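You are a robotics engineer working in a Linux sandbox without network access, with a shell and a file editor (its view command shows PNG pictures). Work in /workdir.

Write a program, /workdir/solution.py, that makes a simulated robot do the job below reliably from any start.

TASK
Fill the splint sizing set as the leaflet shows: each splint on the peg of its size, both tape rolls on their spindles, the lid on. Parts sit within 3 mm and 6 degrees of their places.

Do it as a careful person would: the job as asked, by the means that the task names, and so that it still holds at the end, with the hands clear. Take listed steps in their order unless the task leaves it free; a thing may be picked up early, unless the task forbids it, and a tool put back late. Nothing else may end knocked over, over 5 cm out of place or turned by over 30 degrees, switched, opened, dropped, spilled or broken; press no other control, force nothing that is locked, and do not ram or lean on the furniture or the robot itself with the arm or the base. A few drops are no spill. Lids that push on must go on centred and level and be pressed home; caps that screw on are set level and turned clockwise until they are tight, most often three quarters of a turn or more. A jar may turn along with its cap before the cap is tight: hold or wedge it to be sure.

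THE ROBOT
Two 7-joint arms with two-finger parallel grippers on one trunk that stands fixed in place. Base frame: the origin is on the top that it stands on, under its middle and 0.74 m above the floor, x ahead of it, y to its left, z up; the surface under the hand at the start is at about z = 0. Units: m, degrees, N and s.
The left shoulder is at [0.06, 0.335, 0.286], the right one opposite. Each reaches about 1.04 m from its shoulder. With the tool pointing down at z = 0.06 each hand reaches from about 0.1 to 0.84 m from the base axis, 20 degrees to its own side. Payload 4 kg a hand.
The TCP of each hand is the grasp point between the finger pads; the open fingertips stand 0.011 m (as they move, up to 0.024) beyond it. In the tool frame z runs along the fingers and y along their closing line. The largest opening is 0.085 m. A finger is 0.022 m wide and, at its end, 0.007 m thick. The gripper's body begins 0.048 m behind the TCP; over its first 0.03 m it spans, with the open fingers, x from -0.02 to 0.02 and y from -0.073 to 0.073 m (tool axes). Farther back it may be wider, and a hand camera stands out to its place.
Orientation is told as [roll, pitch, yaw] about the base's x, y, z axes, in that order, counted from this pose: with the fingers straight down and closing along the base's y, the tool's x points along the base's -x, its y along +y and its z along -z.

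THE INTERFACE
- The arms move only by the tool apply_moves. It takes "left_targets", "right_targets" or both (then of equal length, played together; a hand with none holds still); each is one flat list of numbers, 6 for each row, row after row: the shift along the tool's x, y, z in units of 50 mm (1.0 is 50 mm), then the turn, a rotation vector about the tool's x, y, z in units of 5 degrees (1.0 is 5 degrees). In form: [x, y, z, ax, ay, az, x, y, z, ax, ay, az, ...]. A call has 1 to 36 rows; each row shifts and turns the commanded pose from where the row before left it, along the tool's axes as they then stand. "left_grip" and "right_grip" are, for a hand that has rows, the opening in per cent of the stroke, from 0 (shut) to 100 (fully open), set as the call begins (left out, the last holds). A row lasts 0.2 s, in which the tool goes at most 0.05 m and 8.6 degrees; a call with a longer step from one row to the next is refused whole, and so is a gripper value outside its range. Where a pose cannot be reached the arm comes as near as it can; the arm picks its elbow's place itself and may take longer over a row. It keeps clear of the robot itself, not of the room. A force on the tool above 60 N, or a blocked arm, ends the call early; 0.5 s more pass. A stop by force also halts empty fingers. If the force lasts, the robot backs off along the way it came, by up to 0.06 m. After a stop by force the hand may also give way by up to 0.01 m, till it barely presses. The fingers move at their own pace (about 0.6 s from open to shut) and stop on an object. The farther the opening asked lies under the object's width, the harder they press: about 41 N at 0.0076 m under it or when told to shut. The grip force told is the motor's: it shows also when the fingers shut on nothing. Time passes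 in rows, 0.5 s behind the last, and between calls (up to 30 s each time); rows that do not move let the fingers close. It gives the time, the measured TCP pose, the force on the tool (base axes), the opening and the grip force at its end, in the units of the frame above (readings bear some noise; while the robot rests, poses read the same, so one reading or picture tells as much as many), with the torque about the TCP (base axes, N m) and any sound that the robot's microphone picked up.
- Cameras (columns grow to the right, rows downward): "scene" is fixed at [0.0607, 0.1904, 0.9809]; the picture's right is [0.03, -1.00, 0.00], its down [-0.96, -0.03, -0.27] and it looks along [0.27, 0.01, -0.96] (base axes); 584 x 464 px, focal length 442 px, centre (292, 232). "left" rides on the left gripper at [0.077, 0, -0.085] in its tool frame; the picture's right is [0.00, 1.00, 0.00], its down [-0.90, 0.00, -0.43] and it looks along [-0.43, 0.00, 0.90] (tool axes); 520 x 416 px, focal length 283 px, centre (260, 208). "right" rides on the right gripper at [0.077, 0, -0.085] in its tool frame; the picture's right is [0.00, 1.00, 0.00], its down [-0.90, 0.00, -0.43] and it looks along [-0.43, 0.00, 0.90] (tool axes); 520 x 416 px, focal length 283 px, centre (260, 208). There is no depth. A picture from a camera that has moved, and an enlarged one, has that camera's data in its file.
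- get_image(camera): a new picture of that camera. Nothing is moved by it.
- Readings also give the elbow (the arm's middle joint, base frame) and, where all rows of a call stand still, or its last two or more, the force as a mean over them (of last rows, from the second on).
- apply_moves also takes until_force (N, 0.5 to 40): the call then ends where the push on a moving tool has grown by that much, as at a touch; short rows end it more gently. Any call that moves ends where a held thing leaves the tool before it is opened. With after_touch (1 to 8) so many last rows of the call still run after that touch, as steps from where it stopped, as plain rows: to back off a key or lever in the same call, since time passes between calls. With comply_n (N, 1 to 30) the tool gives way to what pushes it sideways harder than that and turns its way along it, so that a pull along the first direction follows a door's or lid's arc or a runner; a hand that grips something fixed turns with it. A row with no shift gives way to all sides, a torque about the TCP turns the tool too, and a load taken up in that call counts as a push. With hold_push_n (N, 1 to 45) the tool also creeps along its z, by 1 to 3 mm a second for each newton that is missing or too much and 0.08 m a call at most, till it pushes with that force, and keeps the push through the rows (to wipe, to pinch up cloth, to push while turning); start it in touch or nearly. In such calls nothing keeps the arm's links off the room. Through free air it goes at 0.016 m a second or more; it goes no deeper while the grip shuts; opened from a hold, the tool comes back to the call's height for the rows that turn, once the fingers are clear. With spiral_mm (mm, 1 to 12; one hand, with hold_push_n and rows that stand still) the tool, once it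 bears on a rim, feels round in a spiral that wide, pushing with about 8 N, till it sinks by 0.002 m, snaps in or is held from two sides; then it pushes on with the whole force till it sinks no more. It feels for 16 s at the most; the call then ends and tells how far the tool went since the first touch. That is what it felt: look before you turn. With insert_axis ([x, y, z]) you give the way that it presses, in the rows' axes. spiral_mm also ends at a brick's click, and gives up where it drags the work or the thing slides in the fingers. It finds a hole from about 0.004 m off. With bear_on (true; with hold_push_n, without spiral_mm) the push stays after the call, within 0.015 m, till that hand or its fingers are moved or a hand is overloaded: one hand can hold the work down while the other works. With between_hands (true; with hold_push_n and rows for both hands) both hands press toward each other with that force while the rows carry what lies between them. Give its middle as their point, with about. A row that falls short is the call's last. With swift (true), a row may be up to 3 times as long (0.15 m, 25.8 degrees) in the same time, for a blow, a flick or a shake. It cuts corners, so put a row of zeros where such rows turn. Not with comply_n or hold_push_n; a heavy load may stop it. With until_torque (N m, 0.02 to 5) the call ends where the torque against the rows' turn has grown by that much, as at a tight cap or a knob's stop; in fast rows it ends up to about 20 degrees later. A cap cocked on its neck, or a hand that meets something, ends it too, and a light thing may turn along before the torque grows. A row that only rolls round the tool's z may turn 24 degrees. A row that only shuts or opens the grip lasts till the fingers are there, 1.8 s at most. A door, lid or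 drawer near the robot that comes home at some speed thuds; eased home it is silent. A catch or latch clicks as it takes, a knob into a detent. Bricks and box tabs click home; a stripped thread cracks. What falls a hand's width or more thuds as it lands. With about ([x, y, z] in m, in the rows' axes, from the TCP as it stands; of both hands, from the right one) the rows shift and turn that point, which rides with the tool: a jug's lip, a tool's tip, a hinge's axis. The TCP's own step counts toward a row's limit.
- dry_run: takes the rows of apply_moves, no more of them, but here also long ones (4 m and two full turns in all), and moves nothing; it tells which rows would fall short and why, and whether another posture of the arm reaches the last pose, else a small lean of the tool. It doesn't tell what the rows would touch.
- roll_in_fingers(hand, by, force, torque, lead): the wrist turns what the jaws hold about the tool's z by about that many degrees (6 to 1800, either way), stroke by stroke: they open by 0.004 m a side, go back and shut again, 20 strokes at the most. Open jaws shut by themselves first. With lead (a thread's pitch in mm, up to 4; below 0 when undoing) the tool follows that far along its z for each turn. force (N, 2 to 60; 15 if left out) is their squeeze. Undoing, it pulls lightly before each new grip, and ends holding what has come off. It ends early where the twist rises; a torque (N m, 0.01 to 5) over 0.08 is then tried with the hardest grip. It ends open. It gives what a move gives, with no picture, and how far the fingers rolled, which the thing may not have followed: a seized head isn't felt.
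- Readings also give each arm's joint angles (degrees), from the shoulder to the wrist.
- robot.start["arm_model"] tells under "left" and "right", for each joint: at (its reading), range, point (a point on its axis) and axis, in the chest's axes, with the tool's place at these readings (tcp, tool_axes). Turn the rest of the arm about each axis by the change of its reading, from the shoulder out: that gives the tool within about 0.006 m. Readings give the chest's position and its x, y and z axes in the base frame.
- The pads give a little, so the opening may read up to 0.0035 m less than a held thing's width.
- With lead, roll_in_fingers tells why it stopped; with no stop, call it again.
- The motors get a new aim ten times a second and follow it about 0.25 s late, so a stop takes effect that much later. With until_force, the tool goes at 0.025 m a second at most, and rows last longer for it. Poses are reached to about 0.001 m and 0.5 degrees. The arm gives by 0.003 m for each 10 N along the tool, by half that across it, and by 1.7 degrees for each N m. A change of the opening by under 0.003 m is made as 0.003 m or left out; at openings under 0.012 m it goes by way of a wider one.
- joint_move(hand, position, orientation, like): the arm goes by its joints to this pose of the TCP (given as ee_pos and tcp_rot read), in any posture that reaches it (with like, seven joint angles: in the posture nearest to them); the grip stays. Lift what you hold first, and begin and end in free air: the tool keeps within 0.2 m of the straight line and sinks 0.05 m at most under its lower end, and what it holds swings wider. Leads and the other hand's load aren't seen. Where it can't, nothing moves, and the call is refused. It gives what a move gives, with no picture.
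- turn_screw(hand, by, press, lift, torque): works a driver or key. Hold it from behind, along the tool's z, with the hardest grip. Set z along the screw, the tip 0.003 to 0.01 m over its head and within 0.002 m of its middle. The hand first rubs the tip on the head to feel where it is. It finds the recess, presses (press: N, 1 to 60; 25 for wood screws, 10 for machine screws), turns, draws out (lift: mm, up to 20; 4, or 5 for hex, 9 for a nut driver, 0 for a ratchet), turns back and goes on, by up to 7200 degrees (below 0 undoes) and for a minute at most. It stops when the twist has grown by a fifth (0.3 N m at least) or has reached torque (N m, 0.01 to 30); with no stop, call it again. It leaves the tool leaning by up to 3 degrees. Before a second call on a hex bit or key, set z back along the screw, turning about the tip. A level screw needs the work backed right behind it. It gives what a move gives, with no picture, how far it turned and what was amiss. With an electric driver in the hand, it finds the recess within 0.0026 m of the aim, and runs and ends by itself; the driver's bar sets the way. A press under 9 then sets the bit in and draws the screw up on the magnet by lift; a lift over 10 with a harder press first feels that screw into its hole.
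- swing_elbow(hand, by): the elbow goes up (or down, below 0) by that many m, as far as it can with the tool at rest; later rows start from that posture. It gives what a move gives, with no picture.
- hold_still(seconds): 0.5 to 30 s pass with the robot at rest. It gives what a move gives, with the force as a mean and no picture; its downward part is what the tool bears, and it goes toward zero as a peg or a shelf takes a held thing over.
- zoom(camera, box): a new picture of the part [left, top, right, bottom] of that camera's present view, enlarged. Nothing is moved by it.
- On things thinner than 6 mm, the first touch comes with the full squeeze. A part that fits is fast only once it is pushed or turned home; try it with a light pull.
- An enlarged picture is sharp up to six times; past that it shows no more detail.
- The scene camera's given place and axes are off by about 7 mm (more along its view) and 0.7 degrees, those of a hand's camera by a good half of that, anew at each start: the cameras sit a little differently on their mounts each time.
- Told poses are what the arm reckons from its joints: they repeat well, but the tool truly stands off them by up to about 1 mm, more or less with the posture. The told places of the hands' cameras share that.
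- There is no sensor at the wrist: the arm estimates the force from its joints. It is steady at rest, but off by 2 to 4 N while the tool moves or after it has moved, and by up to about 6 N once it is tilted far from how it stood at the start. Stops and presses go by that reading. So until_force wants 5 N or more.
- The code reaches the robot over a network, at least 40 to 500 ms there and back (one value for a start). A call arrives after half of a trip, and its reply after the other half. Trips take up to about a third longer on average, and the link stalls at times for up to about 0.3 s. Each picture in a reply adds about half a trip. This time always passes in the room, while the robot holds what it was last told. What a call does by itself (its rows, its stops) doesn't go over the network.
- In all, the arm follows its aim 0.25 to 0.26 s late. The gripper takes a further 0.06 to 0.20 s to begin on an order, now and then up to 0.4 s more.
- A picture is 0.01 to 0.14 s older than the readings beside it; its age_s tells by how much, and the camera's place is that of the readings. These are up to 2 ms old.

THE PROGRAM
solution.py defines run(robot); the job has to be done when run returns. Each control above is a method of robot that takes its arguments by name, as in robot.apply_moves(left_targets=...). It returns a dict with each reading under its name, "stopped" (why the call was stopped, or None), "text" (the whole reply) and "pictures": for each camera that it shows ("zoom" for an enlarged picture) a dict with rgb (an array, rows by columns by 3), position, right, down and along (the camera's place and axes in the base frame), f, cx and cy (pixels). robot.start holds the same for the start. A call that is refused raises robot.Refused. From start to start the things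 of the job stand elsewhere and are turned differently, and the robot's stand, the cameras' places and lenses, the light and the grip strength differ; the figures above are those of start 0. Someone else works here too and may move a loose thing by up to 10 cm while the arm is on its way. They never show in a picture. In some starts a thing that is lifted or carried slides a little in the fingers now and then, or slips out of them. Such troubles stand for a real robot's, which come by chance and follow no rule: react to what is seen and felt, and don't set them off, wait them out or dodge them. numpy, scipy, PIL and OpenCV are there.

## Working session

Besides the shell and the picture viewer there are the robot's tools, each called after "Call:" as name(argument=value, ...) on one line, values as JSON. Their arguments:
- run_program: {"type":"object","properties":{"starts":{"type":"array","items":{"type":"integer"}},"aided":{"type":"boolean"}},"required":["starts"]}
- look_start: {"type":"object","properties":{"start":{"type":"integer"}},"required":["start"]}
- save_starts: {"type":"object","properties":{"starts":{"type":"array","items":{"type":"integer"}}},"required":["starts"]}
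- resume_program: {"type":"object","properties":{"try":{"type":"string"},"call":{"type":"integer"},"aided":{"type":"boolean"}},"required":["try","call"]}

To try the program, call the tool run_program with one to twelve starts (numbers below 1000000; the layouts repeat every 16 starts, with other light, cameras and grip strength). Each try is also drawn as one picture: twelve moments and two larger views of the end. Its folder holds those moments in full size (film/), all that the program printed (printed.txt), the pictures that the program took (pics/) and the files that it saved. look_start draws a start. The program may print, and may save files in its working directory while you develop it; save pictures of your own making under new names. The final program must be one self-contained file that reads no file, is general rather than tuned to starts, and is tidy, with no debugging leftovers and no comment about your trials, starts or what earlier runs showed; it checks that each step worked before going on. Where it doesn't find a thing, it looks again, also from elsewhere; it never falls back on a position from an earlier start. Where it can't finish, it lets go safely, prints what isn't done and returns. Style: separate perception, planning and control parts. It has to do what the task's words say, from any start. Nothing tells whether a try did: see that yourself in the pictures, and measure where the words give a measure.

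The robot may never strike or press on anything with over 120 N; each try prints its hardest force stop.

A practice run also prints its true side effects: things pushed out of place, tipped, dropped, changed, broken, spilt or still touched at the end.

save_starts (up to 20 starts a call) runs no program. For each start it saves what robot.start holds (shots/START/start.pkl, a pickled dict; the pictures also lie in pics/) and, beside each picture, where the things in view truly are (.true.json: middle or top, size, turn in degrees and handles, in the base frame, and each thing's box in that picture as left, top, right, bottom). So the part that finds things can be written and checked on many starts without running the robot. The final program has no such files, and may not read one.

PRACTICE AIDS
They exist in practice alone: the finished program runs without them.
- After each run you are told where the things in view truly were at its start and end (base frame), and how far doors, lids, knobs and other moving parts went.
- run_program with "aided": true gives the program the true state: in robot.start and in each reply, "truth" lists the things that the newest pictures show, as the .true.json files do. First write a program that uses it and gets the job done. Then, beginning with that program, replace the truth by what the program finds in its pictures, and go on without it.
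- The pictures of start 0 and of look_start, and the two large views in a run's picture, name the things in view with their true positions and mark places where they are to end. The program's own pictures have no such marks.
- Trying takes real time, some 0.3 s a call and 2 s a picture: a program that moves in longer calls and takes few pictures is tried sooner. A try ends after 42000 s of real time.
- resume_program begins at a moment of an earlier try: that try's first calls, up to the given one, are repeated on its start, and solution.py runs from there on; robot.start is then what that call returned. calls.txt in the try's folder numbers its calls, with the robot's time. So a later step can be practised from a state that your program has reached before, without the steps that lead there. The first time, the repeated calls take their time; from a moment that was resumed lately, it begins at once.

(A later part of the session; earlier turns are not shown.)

```bash
cd /workdir && grep -n -E "white|!!|##" runs/023_start84/dev.txt | grep -v -E "SPIN|in_place .* True" | cut -c1-210 | head -80
```

```text
1:[35s c27] survey [355. 210.   0.] y-135.0 t0.0 leaf [591.  -41.2   0. ] y-132.5 t0.0 black[302. 387.] green[651. 236.] blue[142. 183.] purple[205. 219.] red[238. 411.] orange[154.  33.] yellow[248.  90.] whit
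35:[98s c73]   !! advance FORCED DROP black at [341. 327. 133.]
37:[101s c77] ## TRUTH moved white [512. 311.  20.] (78.0, 0) -> [507. 303.  20.] 73.0 0
62:[150s c127] fit_resting white [506.6 302.8   0. ] y-0.0 t0.0 sup 0.98 seen 1.00 | true-est [0.4 0.2 0.5] y73 tilt 0/0
70:[159s c133] fit_resting white [506.4 302.9   0. ] y0.0 t0.0 sup 0.83 seen 1.00 | true-est [0.6 0.1 0.5] y73 tilt 0/0
74:[159s c133] transfer == white splint (size 1) left yaw -125 lean -0 open 24 TIGHT spin None goal [570. 470.   0.] y100.0 t0.0
76:[167s c138] fit_resting white [506.6 302.7   0. ] y72.7 t0.0 sup 0.75 seen 1.00 | true-est [0.4 0.3 0.5] y0 tilt 0/0
79:[176s c145] fit_held white d[3.3 0.4 2.1] rot[0.1 8.9 0. ] sup 0.51 seen 0.67 col 0.60 | true-est [-0.2  0.7  0.5] y0 tilt 0/0
83:[182s c149]   !! advance the left arm was stopped (stopped in row 6 (left hand): the held thing left the tool; the commanded pose is now the measured one)
131:[294s c235]   !! advance the left arm was stopped (stopped in row 6 (left hand): the held thing left the tool; the commanded pose is now the measured one)
156:[336s c272]   !! advance FORCED DROP black at [435. 252. 132.]
427:[744s c621] examine white False
429:[747s c626] fit_resting white [683. 511.   0.] y100.3 t0.0 sup 0.70 seen 0.74 | true-est [  8.    5.  -10.5] y10 tilt 90/0
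435:[750s c631] fit_resting white [700.7 519.1   0. ] y100.3 t0.0 sup 0.59 seen 1.00 | true-est [ -9.7  -3.1 -10.5] y10 tilt 90/0
439:[750s c631] transfer == white splint (size 1) left yaw 70 lean 0 open 30 spin 0 goal [407.1 303.   22. ] y-134.6 t0.0
443:[759s c637] fit_resting white [699.9 513.9   0. ] y111.5 t0.0 sup 0.58 seen 1.00 | true-est [ -8.9   2.1 -10.5] y-2 tilt 90/0
446:[766s c640]   !! advance the fingers met something at the white splint (size 1)
447:[768s c644] fit_resting white [696.9 512.3   0. ] y111.5 t0.0 sup 0.57 seen 1.00 | true-est [ -5.9   4.7 -10.5] y-2 tilt 90/0
451:[768s c644] transfer == white splint (size 1) left yaw 52 lean 0 open 30 spin 0 goal [407.1 303.   22. ] y-134.6 t0.0
453:[772s c649] fit_resting white [698.  514.4   0. ] y16.5 t0.0 sup 0.64 seen 1.00 | true-est [ -7.    2.6 -10.5] y94 tilt 90/0
456:[779s c652]   !! advance the fingers met something at the white splint (size 1)
457:[782s c655] ## TRUTH moved white [691. 517.   9.] (110.0, 90) -> [693. 515.   9.] 114.0 90
458:[782s c656] fit_resting white [700.1 512.5   0. ] y16.5 t0.0 sup 0.51 seen 1.00 | true-est [ -7.1   2.5 -10.5] y98 tilt 90/0
464:[788s c661] fit_resting white [703.6 514.    0. ] y16.5 t0.0 sup 0.50 seen 1.00 | true-est [-10.6   1.  -10.5] y98 tilt 90/0
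472:[797s c667] fit_resting white [702.9 518.6   0. ] y16.5 t0.0 sup 0.65 seen 1.00 | true-est [ -9.9  -3.6 -10.5] y98 tilt 90/0
476:[797s c667] transfer == white splint (size 1) left yaw -102 lean 8 open 30 spin 0 goal [407.1 303.   22. ] y-134.6 t0.0
478:[800s c672] fit_resting white [703.6 518.7   0. ] y-156.2 t0.0 sup 0.67 seen 1.00 | true-est [-10.6  -3.7 -10.5] y-90 tilt 90/0
481:[806s c675]   !! advance the fingers met something at the white splint (size 1)
486:[819s c687] fit_fallen white [710.1 533.9  66. ] y-149.5 t118.7 sup 0.56 seen 1.00 | true-est [ -2.1 -10.6 -47.6] y-97 tilt 90/119
488:[824s c692] fit_fallen white [682.3 512.2  63. ] y32.7 t108.4 sup 0.46 seen 1.00 | true-est [ -4.9  -7.3 -47.8] y81 tilt 90/108
490:[830s c697] fit_fallen white [684.1 521.6  90.3] y20.9 t135.8 sup 0.46 seen 1.00 | true-est [ -4.2 -10.3 -67.2] y93 tilt 90/136
491:[830s c697] examine white False
492:[832s c700] fit_resting white [703.9 514.6   0. ] y-156.2 t0.0 sup 0.44 seen 1.00 | true-est [-10.9   0.4 -10.5] y-90 tilt 90/0
494:[838s c705] fit_resting white [703.  517.7   0. ] y-156.2 t0.0 sup 0.59 seen 1.00 | true-est [-10.   -2.7 -10.5] y-90 tilt 90/0
500:[843s c710] fit_resting white [702.2 518.6   0. ] y-156.2 t0.0 sup 0.55 seen 1.00 | true-est [ -9.2  -3.6 -10.5] y-90 tilt 90/0
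504:[843s c710] transfer == white splint (size 1) left yaw 73 lean -16 open 30 spin 0 goal [407.1 303.   22. ] y-134.6 t0.0
506:[849s c715] fit_resting white [641.8 470.1   0. ] y-155.2 t0.0 sup 0.23 seen 1.00 | true-est [ 51.2  44.9 -10.5] y-91 tilt 90/0
507:[849s c716] fit_resting white [702.8 512.    0. ] y-155.2 t0.0 sup 0.46 seen 1.00 | true-est [ -9.8   3.  -10.5] y-91 tilt 90/0
508:[849s c716]   !! advance the white splint (size 1) does not show where it was
509:[851s c719] fit_resting white [643.4 470.1   0. ] y-155.2 t0.0 sup 0.24 seen 1.00 | true-est [ 49.6  44.9 -10.5] y-91 tilt 90/0
510:[851s c720] fit_resting white [702.8 512.2   0. ] y-155.2 t0.0 sup 0.40 seen 1.00 | true-est [ -9.8   2.8 -10.5] y-91 tilt 90/0
512:[857s c725] fit_resting white [699.8 516.5   0. ] y-155.2 t0.0 sup 0.55 seen 1.00 | true-est [ -6.8  -1.5 -10.5] y-91 tilt 90/0
516:[857s c725] transfer == white splint (size 1) left yaw 145 lean 0 open 30 spin 0 goal [407.1 303.   22. ] y-134.6 t0.0
518:[862s c730] fit_resting white [705.4 513.6   0. ] y-167.4 t0.0 sup 0.55 seen 1.00 | true-est [-12.4   1.4 -10.5] y-79 tilt 90/0
519:[862s c730]   !! advance the white splint (size 1) has been moved
520:[864s c733] fit_resting white [691.3 506.6   0. ] y-167.4 t0.0 sup 0.60 seen 1.00 | true-est [  1.7   8.4 -10.5] y-79 tilt 90/0
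524:[864s c733] transfer == white splint (size 1) left yaw -41 lean 0 open 30 spin 0 goal [407.1 303.   22. ] y-134.6 t0.0
528:[873s c739] fit_resting white [698.9 522.3   0. ] y12.8 t0.0 sup 0.68 seen 1.00 | true-est [ -5.9  -7.3 -10.5] y101 tilt 90/0
529:[873s c739]   !! advance the white splint (size 1) has been moved
532:[883s c749] fit_fallen white [711.4 522.6   9.7] y-156.3 t90.9 sup 0.94 seen 1.00 | true-est [-0.5  0.3 -0.4] y-90 tilt 90/91
533:[883s c749] examine white True
534:[885s c752] fit_resting white [711.2 522.4   9.7] y-156.5 t90.9 sup 0.89 seen 1.00 | true-est [-0.3  0.4 -0.4] y-90 tilt 90/91
535:[885s c752] transfer == white splint (size 1) left yaw -156 lean 17 open 30 spin None goal [573.4 489.3   9.7] y-100.0 t90.9
537:[888s c757] fit_resting white [711.6 522.4   9.7] y-156.4 t90.9 sup 1.00 seen 1.00 | true-est [-0.7  0.4 -0.4] y-90 tilt 90/91
540:[898s c764] fit_held white d[-1.6  0.2  0.9] rot[-0.   4.9  0.1] sup 0.81 seen 0.53 col 0.48 | true-est [-0.7  0.4 -0.4] y-91 tilt 90/91
542:[905s c771] fit_held white d[ 1.1 -0.  -0.3] rot[-0.  -4.3  0.1] sup 0.90 seen 0.54 col 0.83 | true-est [0.3 2.  0.7] y-85 tilt 85/91
545:[916s c779] fit_resting white [574.1 488.4   9.7] y-100.5 t90.9 sup 0.99 seen 1.00 | true-est [-0.6 -0.2 -0.4] y-90 tilt 90/91
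546:[916s c779] transfer == white splint (size 1) left yaw -100 lean 47 open 30 spin None goal [510. 500.   0.] y-80.0 t0.0
550:[922s c785] fit_resting white [573.9 488.2   9.7] y-100.4 t90.9 sup 0.96 seen 1.00 | true-est [-0.4  0.  -0.4] y-90 tilt 90/91
553:[931s c792] fit_held white d[-0.2  0.1  0.8] rot[ 0.1 -1.8 -0. ] sup 0.96 seen 0.50 col 0.81 | true-est [-0.1 -0.  -0.4] y-90 tilt 90/91
557:[942s c800] fit_held white d[-0.6  0.2  1.5] rot[ 0.  -1.2 -0. ] sup 0.98 seen 0.51 col 0.33 | true-est [-0.3  0.  -0.2] y-45 tilt 1/0
560:[954s c808] fit_resting white [509.6 498.5   0. ] y-80.0 t0.0 sup 0.95 seen 1.00 | true-est [-0.6  1.5  0.5] y-45 tilt 0/0
564:[954s c808] transfer == white splint (size 1) left yaw -101 lean 0 open 30 spin 0 goal [407.1 303.   22. ] y-134.6 t0.0
566:[958s c813] fit_resting white [509.5 499.4   0. ] y-124.9 t0.0 sup 1.00 seen 1.00 | true-est [-0.5  0.6  0.5] y-0 tilt 0/0
569:[967s c820] fit_held white d[ 1.   0.1 -1.2] rot[-0.1 -1.8 -0. ] sup 1.00 seen 0.48 col 0.70 | true-est [-0.4  0.6  0.5] y-0 tilt 0/0
571:[974s c827] fit_held white d[ 0.4  0.1 -0.5] rot[-0.  -1.2 -0. ] sup 0.95 seen 0.48 col 0.73 | true-est [-0.3  0.7  0.4] y1 tilt 0/0
576:[984s c835] fit_on_post white d[ 0.9 -0.3  0. ] sup 0.99 seen 1.00 col 0.98 | true-est [0.4 1.2 0.5] y0 tilt 0/0
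659:[1077s c922] fit_on_post white d[ 0.1 -0.2  0. ] sup 0.96 seen 1.00 col 0.99 | true-est [1.3 0.2 0.5] y-0 tilt 0/0
686:[1110s c951] TRUE white [408. 303.  42.] (-135.0, 0)
```

```bash
cd /workdir; ls; wc -l src/*.py solution.py; cat build.sh; ls runs | tail -20
```

```text
__pycache__
build.sh
chk.py
dev.py
dev.txt
e1.py
e2.py
e3.py
e4.py
e5.py
e6.py
e7.py
ed.py
kin0.py
m.png
mont.py
o1.txt
o2.txt
off.py
pics
runs
shots
sm.sh
solution.py
sp.py
src
src_v1
src_v2
src_v3
src_v4
src_v5
st.py
start0
sv.py
t1.py
t10.py
t11.py
t12.py
t13.py
t14.py
t15.py
t16.py
t17.py
t18.py
t19.py
t2.py
t20.py
t21.py
t22.py
t23.py
t3.py
t4.py
t5.py
t6.py
t7.py
t8.py
t9.py
tl.py
v
xlib.py
   349 src/1_model.py
   783 src/2_perception.py
   514 src/3_planning.py
   710 src/4_control.py
  2356 solution.py
  4712 total
cd /workdir; cat src/[0-9]_*.py > solution.py; [ "$1" = dev ] && sed "s/^_DROPS=\[0,/_DROPS=[${2:-0},/" dev.py >> solution.py; python3 -m py_compile solution.py
021_start72
021_start76
021_start77
021_start78
021_start79
021_start80
021_start81
021_start82
022_start68
022_start72
022_start76
022_start81
023_start83
023_start84
023_start85
023_start87
023_start89
023_start91
023_start92
023_start94
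```

```bash
cd /workdir; cat src/1_model.py src/2_perception.py
```

```text
"""Fills the splint sizing set in the leaflet's order: back row, front row, tape rolls, lid.

The file has four parts: the shapes of things (model), finding them in pictures (perception),
choosing grasps and paths (planning), and moving the arms and checking the result (control).
Lengths are in metres and angles in degrees; a pose is a 4 x 4 matrix in the base frame.
"""
import itertools
from collections import Counter
from contextlib import suppress
from dataclasses import dataclass, replace
from functools import cached_property, lru_cache

import cv2
import numpy as np
from scipy import ndimage
from scipy.optimize import least_squares, minimize
from scipy.spatial import ConvexHull
from scipy.spatial.transform import Rotation

MM = 0.001
UP = np.array([0.0, 0.0, 1.0])


# ======================================================================================
# MODEL: frames and the shapes of the set and of the robot
# ======================================================================================

def frame(position=(0, 0, 0), yaw=0.0, pitch=0.0):
    """Pose at a position, pitched about its own y and turned about the vertical."""
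    pose = np.eye(4)
    pose[:3, :3] = Rotation.from_euler("ZY", [yaw, pitch], degrees=True).as_matrix()
    pose[:3, 3] = position
    return pose


def twist(shift, turn):
    """Pose of a shift and a rotation vector in radians."""
    pose = frame(shift)
    pose[:3, :3] = Rotation.from_rotvec(turn).as_matrix()
    return pose


def inverse(pose):
    return np.linalg.inv(pose)


def carry(pose, points):
    return np.asarray(points) @ pose[:3, :3].T + pose[:3, 3]


def carry_each(poses, point):
    return poses[:, :3, :3] @ point + poses[:, :3, 3]


def shifted(pose, shift):
    return frame(shift) @ pose


def yaw_of(pose):
    return np.degrees(np.arctan2(-pose[0, 1], pose[1, 1]))


def tilt_of(pose):
    return np.degrees(np.arccos(np.clip(pose[2, 2], -1, 1)))


def heading_of(pose):
    """The way in which a tilted pose's z leans."""
    return np.degrees(np.arctan2(pose[1, 2], pose[0, 2]))


def wrap(angle, period=360.0):
    return (angle + period / 2) % period - period / 2


def heading(yaw):
    return np.array([np.cos(np.radians(yaw)), np.sin(np.radians(yaw)), 0.0])


def apart(first, second):
    """Distance between two poses, seen from above."""
    return np.linalg.norm(first[:2, 3] - second[:2, 3])


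class Solid:
    """A convex body: its corner points give its outline, its faces the distance from it."""

    def __init__(self, points, faces=None):
        self.points = np.asarray(points, float)
        if faces is not None:
            self.faces = faces

    @cached_property
    def faces(self):
        return np.unique(ConvexHull(self.points).equations.round(6), axis=0)

    @cached_property
    def flat(self):
        return np.linalg.svd(self.points - self.points.mean(0), compute_uv=False)[2] < 1e-7

    def at(self, pose):
        return Solid(carry(pose, self.points), None if self.flat else self.faces @ inverse(pose))

    def distance(self, points, within=0.05):
        """Lower bound of each point's distance (negative inside), capped at `within`."""
        low, high = self.points.min(0) - within, self.points.max(0) + within
        near = ((points > low) & (points < high)).all(-1)
        result = np.full(points.shape[:-1], within)
        if near.any():
            gaps = points[near] @ self.faces[:, :3].T + self.faces[:, 3]
            result[near] = np.minimum(gaps.max(1), within)
        return result


def turned(profile, centre=(0, 0), sides=40):
    """Body of revolution from (radius, height) pairs in millimetres."""
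    angles = np.linspace(0, 2 * np.pi, sides, endpoint=False)
    return Solid(MM * np.array([(centre[0] + r * np.cos(a), centre[1] + r * np.sin(a), z)
                                for r, z in profile for a in angles]))


def slab(levels):
    """Box with round corners from (half length, half width, corner radius, height) in mm."""
    points = []
    for a, b, r, z in levels:
        for quarter, (sx, sy) in enumerate([(1, 1), (-1, 1), (-1, -1), (1, -1)]):
            for t in (quarter + np.linspace(0, 1, 5)) * np.pi / 2:
                points.append((sx * (a - r) + r * np.cos(t), sy * (b - r) + r * np.sin(t), z))
    return Solid(MM * np.array(points))


def block(*levels):
    """Hull of level rectangles, each (x from, x to, y from, y to, height) in millimetres."""
    return Solid(MM * np.array([(x, y, z) for x0, x1, y0, y1, z in levels
                                for x, y in ((x0, y0), (x1, y0), (x1, y1), (x0, y1))]))


def rod(start, end, radius):
    axis = np.subtract(end, start)
    length = np.linalg.norm(axis)
    pose = frame(start)
    pose[:3, :3] = Rotation.align_vectors([axis], [UP])[0].as_matrix()
    return turned([(radius / MM, 0), (radius / MM, length / MM)], sides=12).at(pose)


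def placed(shape, pose):
    return [solid.at(pose) for solid in shape]


# The stand: x runs from peg 1 to the spindles, y from the front row to the back row.
PLATE_TOP = 22 * MM
LEDGE = 14 * MM
PEG_TOP = 50 * MM
SEAT_SHIFT, SEAT_RISE, SEAT_TURN = 2.2 * MM, 3 * MM, 3.0    # what counts as being in place
PEGS = [(-102 + 46 * (i % 4), -28 if i < 4 else 30) for i in range(8)]
SPINDLES = [(93, 29), (93, -29)]
BASE_SHAPE = slab([(126.5, 62.5, 8.5, 0), (128, 64, 10, 1.5), (128, 64, 10, 13), (127, 63, 9, 14)])
PLATE_SHAPE = slab([(123.25, 59.25, 3, 14.3), (123.25, 59.25, 3, 20.5), (122.8, 58.8, 2.5, 21.55),
                    (121.75, 57.75, 1.5, 22)])
POST_SHAPES = [turned([(r, 22), (r, 38), (0.755 * r, 46), (0.36 * r, 50)], peg)
               for peg, r in zip(PEGS, 7.0 + 0.8 * np.arange(8))]
POST_SHAPES += [turned([(11.75, 22), (11.75, 42), (9, 47)], spindle) for spindle in SPINDLES]
STAND_SHAPE = [BASE_SHAPE, PLATE_SHAPE] + POST_SHAPES

HANDLE_TOP = 93 * MM
LID_SHAPE = [block((-128, 128, -64, 64, 0), (-128, 128, -64, 64, 71)),
             slab([(31 + 4 * np.cos(a), 4 + 4 * np.cos(a), 0.01 + 4 * np.cos(a), z + 4 * np.sin(a))
                   for z, sign in ((75, -1), (89, 1)) for a in sign * np.radians([0, 30, 60, 90])])]

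LEAFLET_FRONT, LEAFLET_RISE = -96.5, 265.0
LEAFLET_FACE = block((-210, 210, LEAFLET_FRONT, LEAFLET_FRONT, 0), (-210, 210, 57, 57, LEAFLET_RISE))
LEAFLET_SHAPE = [block((-210, 210, LEAFLET_FRONT, 96.5, 0), (-210, 210, 55, 60, LEAFLET_RISE))]
BEHIND_LEAFLET = block((-900, 900, 150, 400, 0), (-900, 900, 150, 400, 900))


@dataclass(eq=False)
class Part:
    """A loose part. Its origin is the middle of its underside; a splint's window faces -y."""
    name: str
    kind: str
    colour: str
    width: float
    height: float
    shape: list
    seat: np.ndarray
    post: int = None
    pose: np.ndarray = None
    seated: bool = False
    doubtful: bool = False

    @property
    def yaw(self):
        return 0.0 if self.pose is None else yaw_of(self.pose)

    @property
    def upright(self):
        return tilt_of(self.pose) < (50 if self.kind == "lid" else 25)

    @property
    def on_table(self):
        return self.pose[2, 3] < 4 * MM and tilt_of(self.pose) < 3

    @property
    def body(self):
        """The solid that has the part's colour; of the clear lid, that is the handle."""
        return self.shape[1 if self.kind == "lid" else 0]

    @cached_property
    def centre(self):
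        return (self.body.points.min(0) + self.body.points.max(0)) / 2

    @property
    def middle(self):
        return carry(self.pose, self.centre)

    def turned_over(self, pose):
        return pose @ frame(UP * self.height, pitch=180)

    def on_its_side(self, spot, towards, tilt=90):
        """Pose lying on the table with its top towards a heading; a splint may rest on its taper."""
        pose = frame(spot, towards, np.clip(tilt, 90, 100 if self.kind == "splint" else 90)) @ frame(-self.centre)
        return shifted(pose, -UP * carry(pose, self.body.points)[:, 2].min())

    def width_in(self, hold):
        """How wide it is between the fingers: across, or from end to end."""
        return self.height if abs(hold[1, 2]) > 0.7 else self.width

    @cached_property
    def profile(self):
        """Heights and radii of a splint's outer wall."""
        i = self.post
        return (self.height * np.array([0, 0.632, 0.88, 1]),
                MM * np.array([9.3 + 0.8 * i, 9.3 + 0.8 * i, 7 + 0.76 * i, 4.2 + 0.44 * i]))


def make_parts():
    """All parts, in the order of the leaflet's steps."""
    parts = []
    colours = ["white", "yellow", "orange", "red", "purple", "blue", "green", "black"]
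    for i in reversed(range(8)):
        splint = Part(f"{colours[i]} splint (size {i + 1})", "splint", colours[i],
                      (18.6 + 1.6 * i) * MM, (39.1 + 2.17 * i) * MM, [],
                      frame((PEGS[i][0] * MM, PEGS[i][1] * MM, PLATE_TOP)), i)
        heights, radii = splint.profile
        splint.shape = [turned(list(zip(radii / MM, heights / MM)))]
        parts.append(splint)
    for i, (x, y) in enumerate(SPINDLES):
        shape = [turned([(22, 0.5), (22, 24.5)]), turned([(14.5, 25)]), turned([(12.4, 25)])]
        parts.append(Part(f"tape roll {i + 1}", "roll", "tape", 44 * MM, 25 * MM, shape,
                          frame((x * MM, y * MM, PLATE_TOP)), 8 + i))
    parts.append(Part("lid", "lid", "navy", 16 * MM, HANDLE_TOP, LID_SHAPE, frame(UP * LEDGE)))
    return parts


# The robot. Tool axes: z along the fingers, y along their closing line, the camera towards +x.
STROKE = 85 * MM
SHOULDERS = {"left": np.array([0.06, 0.33, 0.286]), "right": np.array([0.06, -0.33, 0.286])}
JOINT_SIGNS = {"left": np.array([-1, 1, 1, 1, 1, 1, 1]), "right": np.array([1, 1, -1, 1, -1, 1, -1])}
UPPER_ARM, FOREARM, WRIST_TO_TCP = 0.4208, 0.3144, 0.3095
LINK_RADIUS = 0.05
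TOOL_DOWN = np.diag([-1.0, 1.0, -1.0, 1.0])
CAMERA_IN_TOOL = np.array([0.077, 0.0, -0.085])
TRUNK = [turned([(49, 0), (49, 50), (35, 95)], sides=16),
         block((-105, 72, -26, 26, 93), (-105, 72, -26, 26, 109)),
         block((-105, -45, -32, 32, 93), (-105, -45, -32, 32, 125)),
         rod((0, 0, 0.09), (-0.2, 0, 0.81), 0.018)]
ARM_BASES = {side: turned([(49, 0), (49, 160), (62, 250), (62, 335)], shoulder[:2] / MM, 16)
             for side, shoulder in SHOULDERS.items()}


def tool_pose(position, yaw, lean=0.0):
    """Tool pointing down; a positive lean tips the hand away from its camera's side."""
    return frame(position, yaw, lean) @ TOOL_DOWN


def fingertip(opening):
    """How far the fingertips stand beyond the TCP."""
    sine = (opening / 2 - 5 * MM) / (57 * MM)
    return 24.2 * MM - 57 * MM * (1 - np.sqrt(1 - sine ** 2))


@lru_cache(maxsize=None)
def hand_shape(opening_mm):
    """Fingers (first six solids), body, cameras and wrist, in the tool frame."""
    gap, tip = opening_mm / 2, fingertip(opening_mm * MM) / MM
    finger = [[(-11, 11, gap, gap + 7, tip), (-11, 11, gap, gap + 7, tip - 38)],
              [(-8, 8, gap + 7, gap + 13.5, tip - 5), (-14, 14, gap + 4, gap + 28, tip - 44)],
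              [(-15, 15, gap + 2, gap + 32, tip - 44), (-19, 19, 10, 70, -70), (-19, 19, 10, 66, -92)]]
    shape = [block(*[(x0, x1, side * y0, side * y1, z) for x0, x1, y0, y1, z in levels])
             for side in (1, -1) for levels in finger]
    return shape + [block((-20, 20, -25, 25, -46), (-22, 22, -42, 42, -76)),
                    turned([(39, -76), (39, -150), (42, -200), (47, -310)], sides=12),
                    block((62, 101, -16, 16, -78), (38, 101, -16, 16, -118)),
                    block((35, 82, -46, 46, -138), (35, 82, -46, 46, -165)),
                    block((-55, -30, -19, 19, -78), (-55, -30, -19, 19, -120))]


class World:
    """What is known of the table: where the stand, the leaflet, the parts and the cartons are."""

    def __init__(self):
        self.parts = make_parts()
        self.lid = self.parts[-1]
        self.stand = None
        self.leaflet = None
        self.cartons = []
        self.bare = np.zeros((0, 3))
        self.stand_moved = False
        self.reviewed = False

    @property
    def filled(self):
        return all(part.seated for part in self.parts[:-1])

    def pose_of(self, part):
        return self.seat_of(part) if part.seated else part.pose

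    def seat_of(self, part, spin=0.0):
        return self.stand @ part.seat @ frame(yaw=spin)

    def on_stand(self, part):
        """Whether a part is on its own post or, for the lid, over the stand."""
        return (part.pose[2, 3] > LEDGE / 2 and apart(part.pose, self.seat_of(part)) < 0.012
                and tilt_of(part.pose) < 12)

    def in_place(self, part):
        error = inverse(self.seat_of(part)) @ part.pose
        period = {"splint": 360, "roll": 1, "lid": 180}[part.kind]
        return (np.linalg.norm(error[:2, 3]) < SEAT_SHIFT and -2 * SEAT_RISE < error[2, 3] < SEAT_RISE
                and max(tilt_of(error), abs(wrap(yaw_of(error), period))) < SEAT_TURN)

    def fixtures(self):
        solids = TRUNK + list(ARM_BASES.values()) + self.cartons
        if self.leaflet is not None:
            solids += placed(LEAFLET_SHAPE, self.leaflet)
        return solids

    def stand_solids(self):
        return [] if self.stand is None else placed(STAND_SHAPE, self.stand)

    def part_solids(self, without=()):
        return [solid for part in self.parts
                if part not in without and self.pose_of(part) is not None
                for solid in placed(part.shape, self.pose_of(part)) if not solid.flat]

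    def solids(self, without=()):
        return self.fixtures() + self.stand_solids() + self.part_solids(without)


# ======================================================================================
# PERCEPTION
# ======================================================================================

# Colours are measured against the green table, which takes out each camera's cast and gain:
# name -> ranges of (hue, hue tolerance, least and most saturation, least and most log brightness).
TABLE_TINT = np.array([-0.19, -0.11])
COLOURS = {
    "red": [(-4, 21, 0.45, 9, -9, 9)], "orange": [(-48, 18, 0.5, 9, -9, 9)],
    "yellow": [(-83, 16, 0.55, 9, -9, 9)], "green": [(-145, 22, 0.47, 9, -9, 9)],
    "blue": [(127, 22, 0.42, 9, -9, 9)], "purple": [(62, 28, 0.33, 9, -9, 9)],
    "black": [(0, 180, 0, 0.17, -9, -0.6)],
    "white": [(0, 180, 0, 0.11, -0.7, 9), (-88, 26, 0, 0.19, -0.7, 9)],
    "tape": [(-60, 48, 0.08, 0.45, -1.4, 9)], "navy": [(110, 22, 0.16, 0.62, -9, -0.2)],
    "plate": [(0, 180, 0, 0.11, -0.7, 9)], "skin": [(-42, 28, 0.12, 0.42, -0.8, 9)],
    "glass": [(165, 35, 0.06, 0.26, -0.7, 0.5)], "table": [(-148, 22, 0.12, 0.4, -9, 9)],
    "paper": [(0, 180, 0, 0.13, -0.55, 9)], "carton": [(-66, 14, 0.33, 0.85, -1.2, 9)],
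}


def log_colour(rgb):
    """Log ratios of red and of blue to green, and log of green."""
    log = np.log(rgb + 4)
    return np.stack([log[..., 0] - log[..., 1], log[..., 2] - log[..., 1], log[..., 1]], -1)


class Camera:
    """What has been learnt of one camera: how it sits on its mount, and the table's colour."""
< truncated lines 378-842 >
...CLOSE, np.ones((3, 3)))
    if part.kind == "lid":
        mask = cv2.morphologyEx(mask, cv2.MORPH_OPEN, np.ones((int(0.009 * view.focal / view.eye[2]) | 1,) * 2))
    narrow, _, long = np.sort(np.ptp(part.body.points, axis=0))
    found = []
    for contour in cv2.findContours(mask.astype(np.uint8), cv2.RETR_EXTERNAL, cv2.CHAIN_APPROX_SIMPLE)[0]:
        outline = cv2.convexHull(contour)[:, 0].astype(np.float32)
        if (area := cv2.contourArea(outline)) < 6:
            continue
        point = view.on_level(pixel := centroid(outline), height)
        if point is not None and np.linalg.norm(point - view.eye) < 2.6:
            if 0.2 < area / (view.scale(point) ** 2 * narrow * long) < 7:
                found.append(Patch(view, outline, pixel, point))
    return found


def twins(part, world):
    """Where the other parts of the same colour are."""
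    return [carry(world.pose_of(other), other.centre) for other in world.parts
            if other is not part and other.colour == part.colour and other.pose is not None]


def stray_patches(view, part, world, height):
    """Patches that might be the part, however it lies and on whatever."""
    mask = view.colour_mask(part.colour) * (1 - accounted_for(view, part, world, anywhere=True))
    return [patch for patch in patches(view, part, mask, height)
            if all(patch.misses(twin) > 0.015 for twin in twins(part, world))]


def match_outline(patch, part, mask, unknown):
    """Slides a standing part's silhouette over a patch: colour inside counts, colour round it against."""
    view, pose = patch.view, frame(patch.point * (1, 1, 0))
    outline = view.outline(part.body.at(pose)) - view.project(patch.point)
    rim = max(2, int(3 * MM * view.scale(patch.point)))
    half = int(min(np.abs(outline).max(), 300)) + rim + 1
    inside = np.zeros((2 * half + 1,) * 2, np.uint8)
    cv2.fillConvexPoly(inside, np.round(outline + half).astype(np.int32), 1)
    ring = cv2.dilate(inside, cv2.getStructuringElement(cv2.MORPH_ELLIPSE, (2 * rim + 1,) * 2)) - inside
    kernel = (inside / inside.sum() - ring / ring.sum()).astype(np.float32)
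    (left, top), (right, bottom) = patch.outline.min(0).astype(int), patch.outline.max(0).astype(int)
    field = np.pad(mask + 0.3 * unknown.astype(np.float32), half, constant_values=0.3)
    field = field[top:bottom + 2 * half + 1, left:right + 2 * half + 1]
    _, score, _, corner = cv2.minMaxLoc(cv2.matchTemplate(field, kernel, cv2.TM_CCORR))
    best = view.on_level(np.add(corner, (left, top)), patch.point[2])
    if best is None:
        return Sighting(pose, patch.point, 0.0)
    return Sighting(frame(best * (1, 1, 0)), best, score / (0.7 if part.kind == "roll" else 1))


def standing_round(view, part, world):
    """Yields where a view shows a splint or roll standing on the table, by its colour and its edges."""
    unknown = accounted_for(view, part, world, anywhere=False)
    mask = view.colour_mask(part.colour) * (1 - unknown)
    matches = [match_outline(patch, part, mask, unknown) for patch in patches(view, part, mask, part.centre[2])]
    for match in sorted(matches, key=lambda match: -match.score)[:5]:
        if match.score < 0.35:
            break
        fit = fit_outline([view], [part.body], match.pose, (0.01, 0.01, 1 * MM), 0.01, 2 * MM)
        if fit.support >= 0.5 and fit.seen >= 0.4:
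            middle = carry(fit.pose, part.centre)
            sharpness = min(1.0, view.scale(middle) * part.width / 20)
            yield Sighting(frame(middle * (1, 1, 0), part.yaw), middle, match.score * fit.support * sharpness)


def standing_lid(view, lid, world):
    """Yields where a view shows the lid standing on the table, by its handle."""
    for patch in stray_patches(view, lid, world, lid.centre[2]):
        guess = max((frame(patch.point * (1, 1, 0), lid.yaw + turn) for turn in range(-90, 90, 5)),
                    key=lambda pose: overlap([patch], lid, pose))
        if apart(guess, world.stand) < 0.11 or overlap([patch], lid, guess) < 0.65:
            continue
        if (fit := fit_lid([view], world, guess)).support > 0.9:
            middle = carry(fit.pose, lid.centre)
            yield Sighting(fit.pose, middle, fit.support * min(1.0, view.scale(middle) / 700))


def standing(views, part, world):
    """Where a part may stand on the table, the likeliest first."""
    finder, merged = standing_lid if part.kind == "lid" else standing_round, []
    for match in sorted((match for view in views for match in finder(view, part, world)), key=lambda m: -m.score):
        same = [other for other in merged if np.linalg.norm(other.middle - match.middle) < 0.03]
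        if same:
            same[0].score += match.score
        elif all(np.linalg.norm(match.middle - twin) > 0.03 for twin in twins(part, world)):
            merged.append(match)
    return sorted(merged, key=lambda match: -match.score)


def track_parts(view, world, skip=None):
    """Brings the places of the parts that stand on the table up to date from one picture."""
    for part in world.parts:
        if part is skip or part.seated or (part.pose is not None and not part.on_table):
            continue
        for match in standing([view], part, world):
            moved = np.inf if part.pose is None else apart(match.pose, part.pose)
            close = np.linalg.norm(match.middle - view.eye) < 0.45
            if close and (moved < 0.025 or match.score > 0.6 and not 0.15 < moved < np.inf):
                part.pose = match.pose
                break


# ---- measuring a part from close by ---------------------------------------------------------

def fit_resting(view, part, world):
    """Refines where a splint or roll rests, at the height and tilt that it has, unless it is on its head."""
    turn = (0.01, 0.01, 10 if 25 < tilt_of(part.pose) < 155 else 0.01)
    others = world.solids(without=[part, world.lid])

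    def fit_from(guess):
        fit = fit_outline([view], part.shape, guess, (0.01, 0.01, 0.1 * MM), turn, 2 * MM, others,
                          search=6 * MM, slack=SOFT_EDGE)
        fit.pose[2, 3] = guess[2, 3]
        return fit

    fit = fit_from(part.pose)
    if part.kind == "splint" and part.on_table and fit.support < 0.85:
        on_head = fit_from(part.turned_over(part.pose))
        if on_head.support > max(0.8, fit.support + 0.15):
            return on_head
    return fit


def fit_on_post(view, part, world):
    """How a splint or roll sits on its post; a small rise is put down to the camera."""
    others = world.part_solids(without=[part, world.lid])
    guess = frame(world.seat_of(part)[:3, 3], part.yaw)
    facing = frame(yaw=bearing(view, guess[:3, 3]))[:3, :3]
    fit = fit_outline([view], part.shape, guess, (0.01 * MM, 2 * MM, 0.01), 0.01, 2.5 * MM, others, facing,
                      slack=SOFT_EDGE)
    if fit.pose[2, 3] < guess[2, 3] + SEAT_RISE:
        fit.pose[2, 3] = guess[2, 3]
    return fit


def fit_held(view, part, tool, hold):
    """A held part's pose; it may have slid along the pads and turned between them."""
    shape, turn = (LID_SHAPE[1:], (0.3, 8, 3)) if part.kind == "lid" else (part.shape, (0.3, 8, 0.3))
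    if part.width_in(hold) != part.width:
        turn = 0.3
    best = Fit(tool @ hold, -1.0, 0.0)
    for across, along in ((0, 0), (0, 5), (0, 11), (0, -5), (6, 3), (-6, 3)):
        guess = tool @ frame((across * MM, 0, along * MM)) @ hold
        fit = fit_outline([view], shape, guess, (5 * MM, 0.5 * MM, 5 * MM), turn, 2 * MM,
                          axes=tool[:3, :3], search=6 * MM)
        if fit.support > best.support + 0.1:
            best = fit
        if best.support > 0.9:
            break
    return best


def overlap(found, part, pose):
    """How well a part's silhouettes match its patches, from 0 to 1."""
    body, total = Solid(carry(pose, part.body.points)), 0.0
    for patch in found:
        outline = patch.view.outline(body)
        shared = cv2.intersectConvexConvex(outline, patch.outline)[0] if len(outline) > 2 else 0.0
        total += shared / (cv2.contourArea(outline) + cv2.contourArea(patch.outline) - shared)
    return total / len(found)


def crossing(found):
    """The point that lies nearest to the rays of patches from several sides."""
    across = [np.eye(3) - np.outer(ray, ray) for ray in (patch.view.ray(patch.pixel) for patch in found)]
    pull = 1e-4 * np.eye(3)
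    return np.linalg.solve(sum(across) + pull,
                           sum(a @ patch.view.eye for a, patch in zip(across, found)) + pull @ found[-1].point)


def aligned(found, part, pose):
    """Shifts a pose until the middles of the part's silhouettes lie on those of its patches."""
    body = Solid(carry(pose, part.body.points))
    expected = [replace(patch, pixel=centroid(patch.view.outline(body))) for patch in found]
    return shifted(pose, crossing(found) - crossing(expected))


def settled(part, pose):
    """A part that seems to rest on the table, on an end or on its side, is taken to do just that."""
    if part.kind == "lid":
        return frame((*pose[:2, 3], 0), yaw_of(pose)) if pose[2, 3] < 4 * MM and tilt_of(pose) < 3 else pose
    if part.kind == "roll" and tilt_of(pose) > 100:
        pose = part.turned_over(pose)
    tilt, (x, y, z) = 90 * round(tilt_of(pose) / 90), carry(pose, part.centre)
    height = (part.width if tilt == 90 else part.height) / 2
    if abs(tilt_of(pose) - tilt) > 17 or z > height + 8 * MM:
        return pose
    if tilt == 90:
        return part.on_its_side((x, y, 0), heading_of(pose), tilt_of(pose))
    return frame((x, y, height), heading_of(pose), tilt) @ frame(-part.centre)


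def fit_fallen(found, views, part, world):
    """The pose of a part that may lie any way and on anything, from its patches and close views."""
    if part.kind == "lid":
        turns = itertools.product(range(0, 180, 10), range(-30, 31, 15), range(-30, 31, 15))
    else:
        pitches = (0, 20, 45, 70, 90) + (110, 135, 180) * (part.kind == "splint")
        turns = [(yaw, pitch, 0) for pitch in pitches for yaw in range(0, 360, 15 if pitch % 180 else 360)]
    poses = [aligned(found, part, twist(crossing(found), turn) @ frame(-part.centre))
             for turn in Rotation.from_euler("ZYX", list(turns), degrees=True).as_rotvec()]
    others, fits, tried = world.solids(without=[part, world.lid]) * (part.kind != "lid"), [], []
    for pose in sorted(poses, key=lambda pose: -overlap(found, part, pose)):
        if len(tried) < 8 and all(pose[:3, 2] @ other[:3, 2] < np.cos(np.radians(20)) for other in tried):
            tried.append(pose)
            pose = fit_outline(views, [part.body], pose, 5 * MM, 15, 4 * MM, others).pose
            if part.kind == "lid":
                pose = fit_lid(views, world, pose, 1.5 * MM, free=True).pose
            pose = settled(part, pose)
            singly = [fit_outline([view], [part.body], pose, (3 * MM, 3 * MM, 0.1 * MM), 0.01, 2 * MM, others,
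                                  search=3 * MM, slack=SOFT_EDGE) for view in views]
            fits.append(Fit(pose, np.mean([fit.support for fit in singly]), max(fit.seen for fit in singly)))
    return max(fits, key=lambda fit: fit.support)


def colour_share(view, part, pose):
    """How much of what is visible of a part's outline has the part's colour."""
    inside = view.cover([part.body.at(pose)])
    inside &= 1 - (view.robot_mask() | view.cover(placed(part.shape[1:2] * (part.kind == "roll"), pose)))
    return view.colour_mask(part.colour)[inside > 0].sum() / (inside.sum() + 1)


def confirm(wide, close, part, world):
    """The part's refined pose if a view and its enlargement show it about where it should be, else None."""
    if part.kind == "lid":
        fit = fit_lid([wide, close], world, part.pose, search=12 * MM, free=not part.on_table)
        needed = 0.9 if part.on_table else 0.7
    elif world.on_stand(part):
        fit, needed = fit_on_post(close, part, world), 0.45
    else:
        fit, needed = fit_resting(close, part, world), 0.5
    if fit.support < needed or fit.seen < 0.3 or colour_share(close, part, fit.pose) < 0.3:
        return None
    return fit.pose


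def spin_scores(view, part, world):
    """For each yaw that a splint may have, degree by degree: how well its window and vents show there."""
    (heights, radii), pose = part.profile, part.pose @ frame(yaw=-part.yaw)
    hidden = view.robot_mask() | view.cover(nearer(view, world.part_solids([part, world.lid]), part.middle), 3)
    image = np.log(view.smooth + 8)
    spins = np.radians(np.arange(360.0))[:, None]

    def read(angles, levels):
        """Colour and visibility of spots on the wall, for every spin."""
        around = spins + angles - np.pi / 2
        radius = np.interp(levels, heights, radii)
        outward = np.stack([np.cos(around), np.sin(around), np.zeros_like(around)], -1)
        points = carry(pose, outward * radius[:, None] + levels[:, None] * UP)
        sight = view.eye - points
        normals = (outward + 0.2 * (levels > heights[1])[:, None] * UP) @ pose[:3, :3].T
        facing = (normals * sight).sum(-1) / np.linalg.norm(sight, axis=-1)
        pixels = view.project(points)
        shown = view.contains(pixels, 2) & (view.sample(hidden, pixels) == 0)
        return view.sample(image, pixels), np.clip((facing - 0.08) / 0.25, 0, 1) * shown

    def window(grow):
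        t = np.radians(np.linspace(-25, 205, 24))
        levels = 0.69 * part.height + ((6.2 + 0.73 * part.post) * MM + grow) * np.sin(t)
        across = ((4.6 + 0.5 * part.post) * MM + grow) * np.cos(t)
        return read(np.arcsin(across / np.interp(levels, heights, radii)), levels)

    def vents(aside):
        angles = np.repeat([-np.pi / 2, np.pi / 2], 3) + aside / radii[0]
        return read(angles, np.tile([8, 16, 24], 2) * MM)

    def evidence(contrast, weight):
        return (weight * (np.tanh(contrast / 0.25) - 0.3)).sum(1)

    score = np.zeros(360)
    for gap in (0.35 * MM, 0.7 * MM):
        (inner, seen_inner), (outer, seen_outer) = window(-gap), window(gap)
        score += 0.5 * evidence(np.abs(outer - inner).max(-1), np.minimum(seen_inner, seen_outer))
    (left, seen_left), (right, seen_right) = vents(-1.9 * MM), vents(1.9 * MM)
    for aside in (-0.7 * MM, 0, 0.7 * MM):
        hole, _ = vents(aside)
        contrast = np.minimum(np.abs(left - hole).max(-1), np.abs(right - hole).max(-1))
        score += evidence(contrast, np.minimum(seen_left, seen_right))
    return score


def best_spin(scores):
    """The spin that the scores single out, or None if they leave it open."""
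    scores = ndimage.gaussian_filter1d(scores, 1.0, mode="wrap")
    best = int(scores.argmax())
    offsets = wrap(np.arange(360.0) - best)
    if scores[best] < 2.0 or scores[best] - scores[np.abs(offsets) > 25].max() < 1.8:
        return None
    weights = np.maximum(scores - 0.8 * scores[best], 0) * (np.abs(offsets) < 10)
    return best + weights @ offsets / weights.sum()
```

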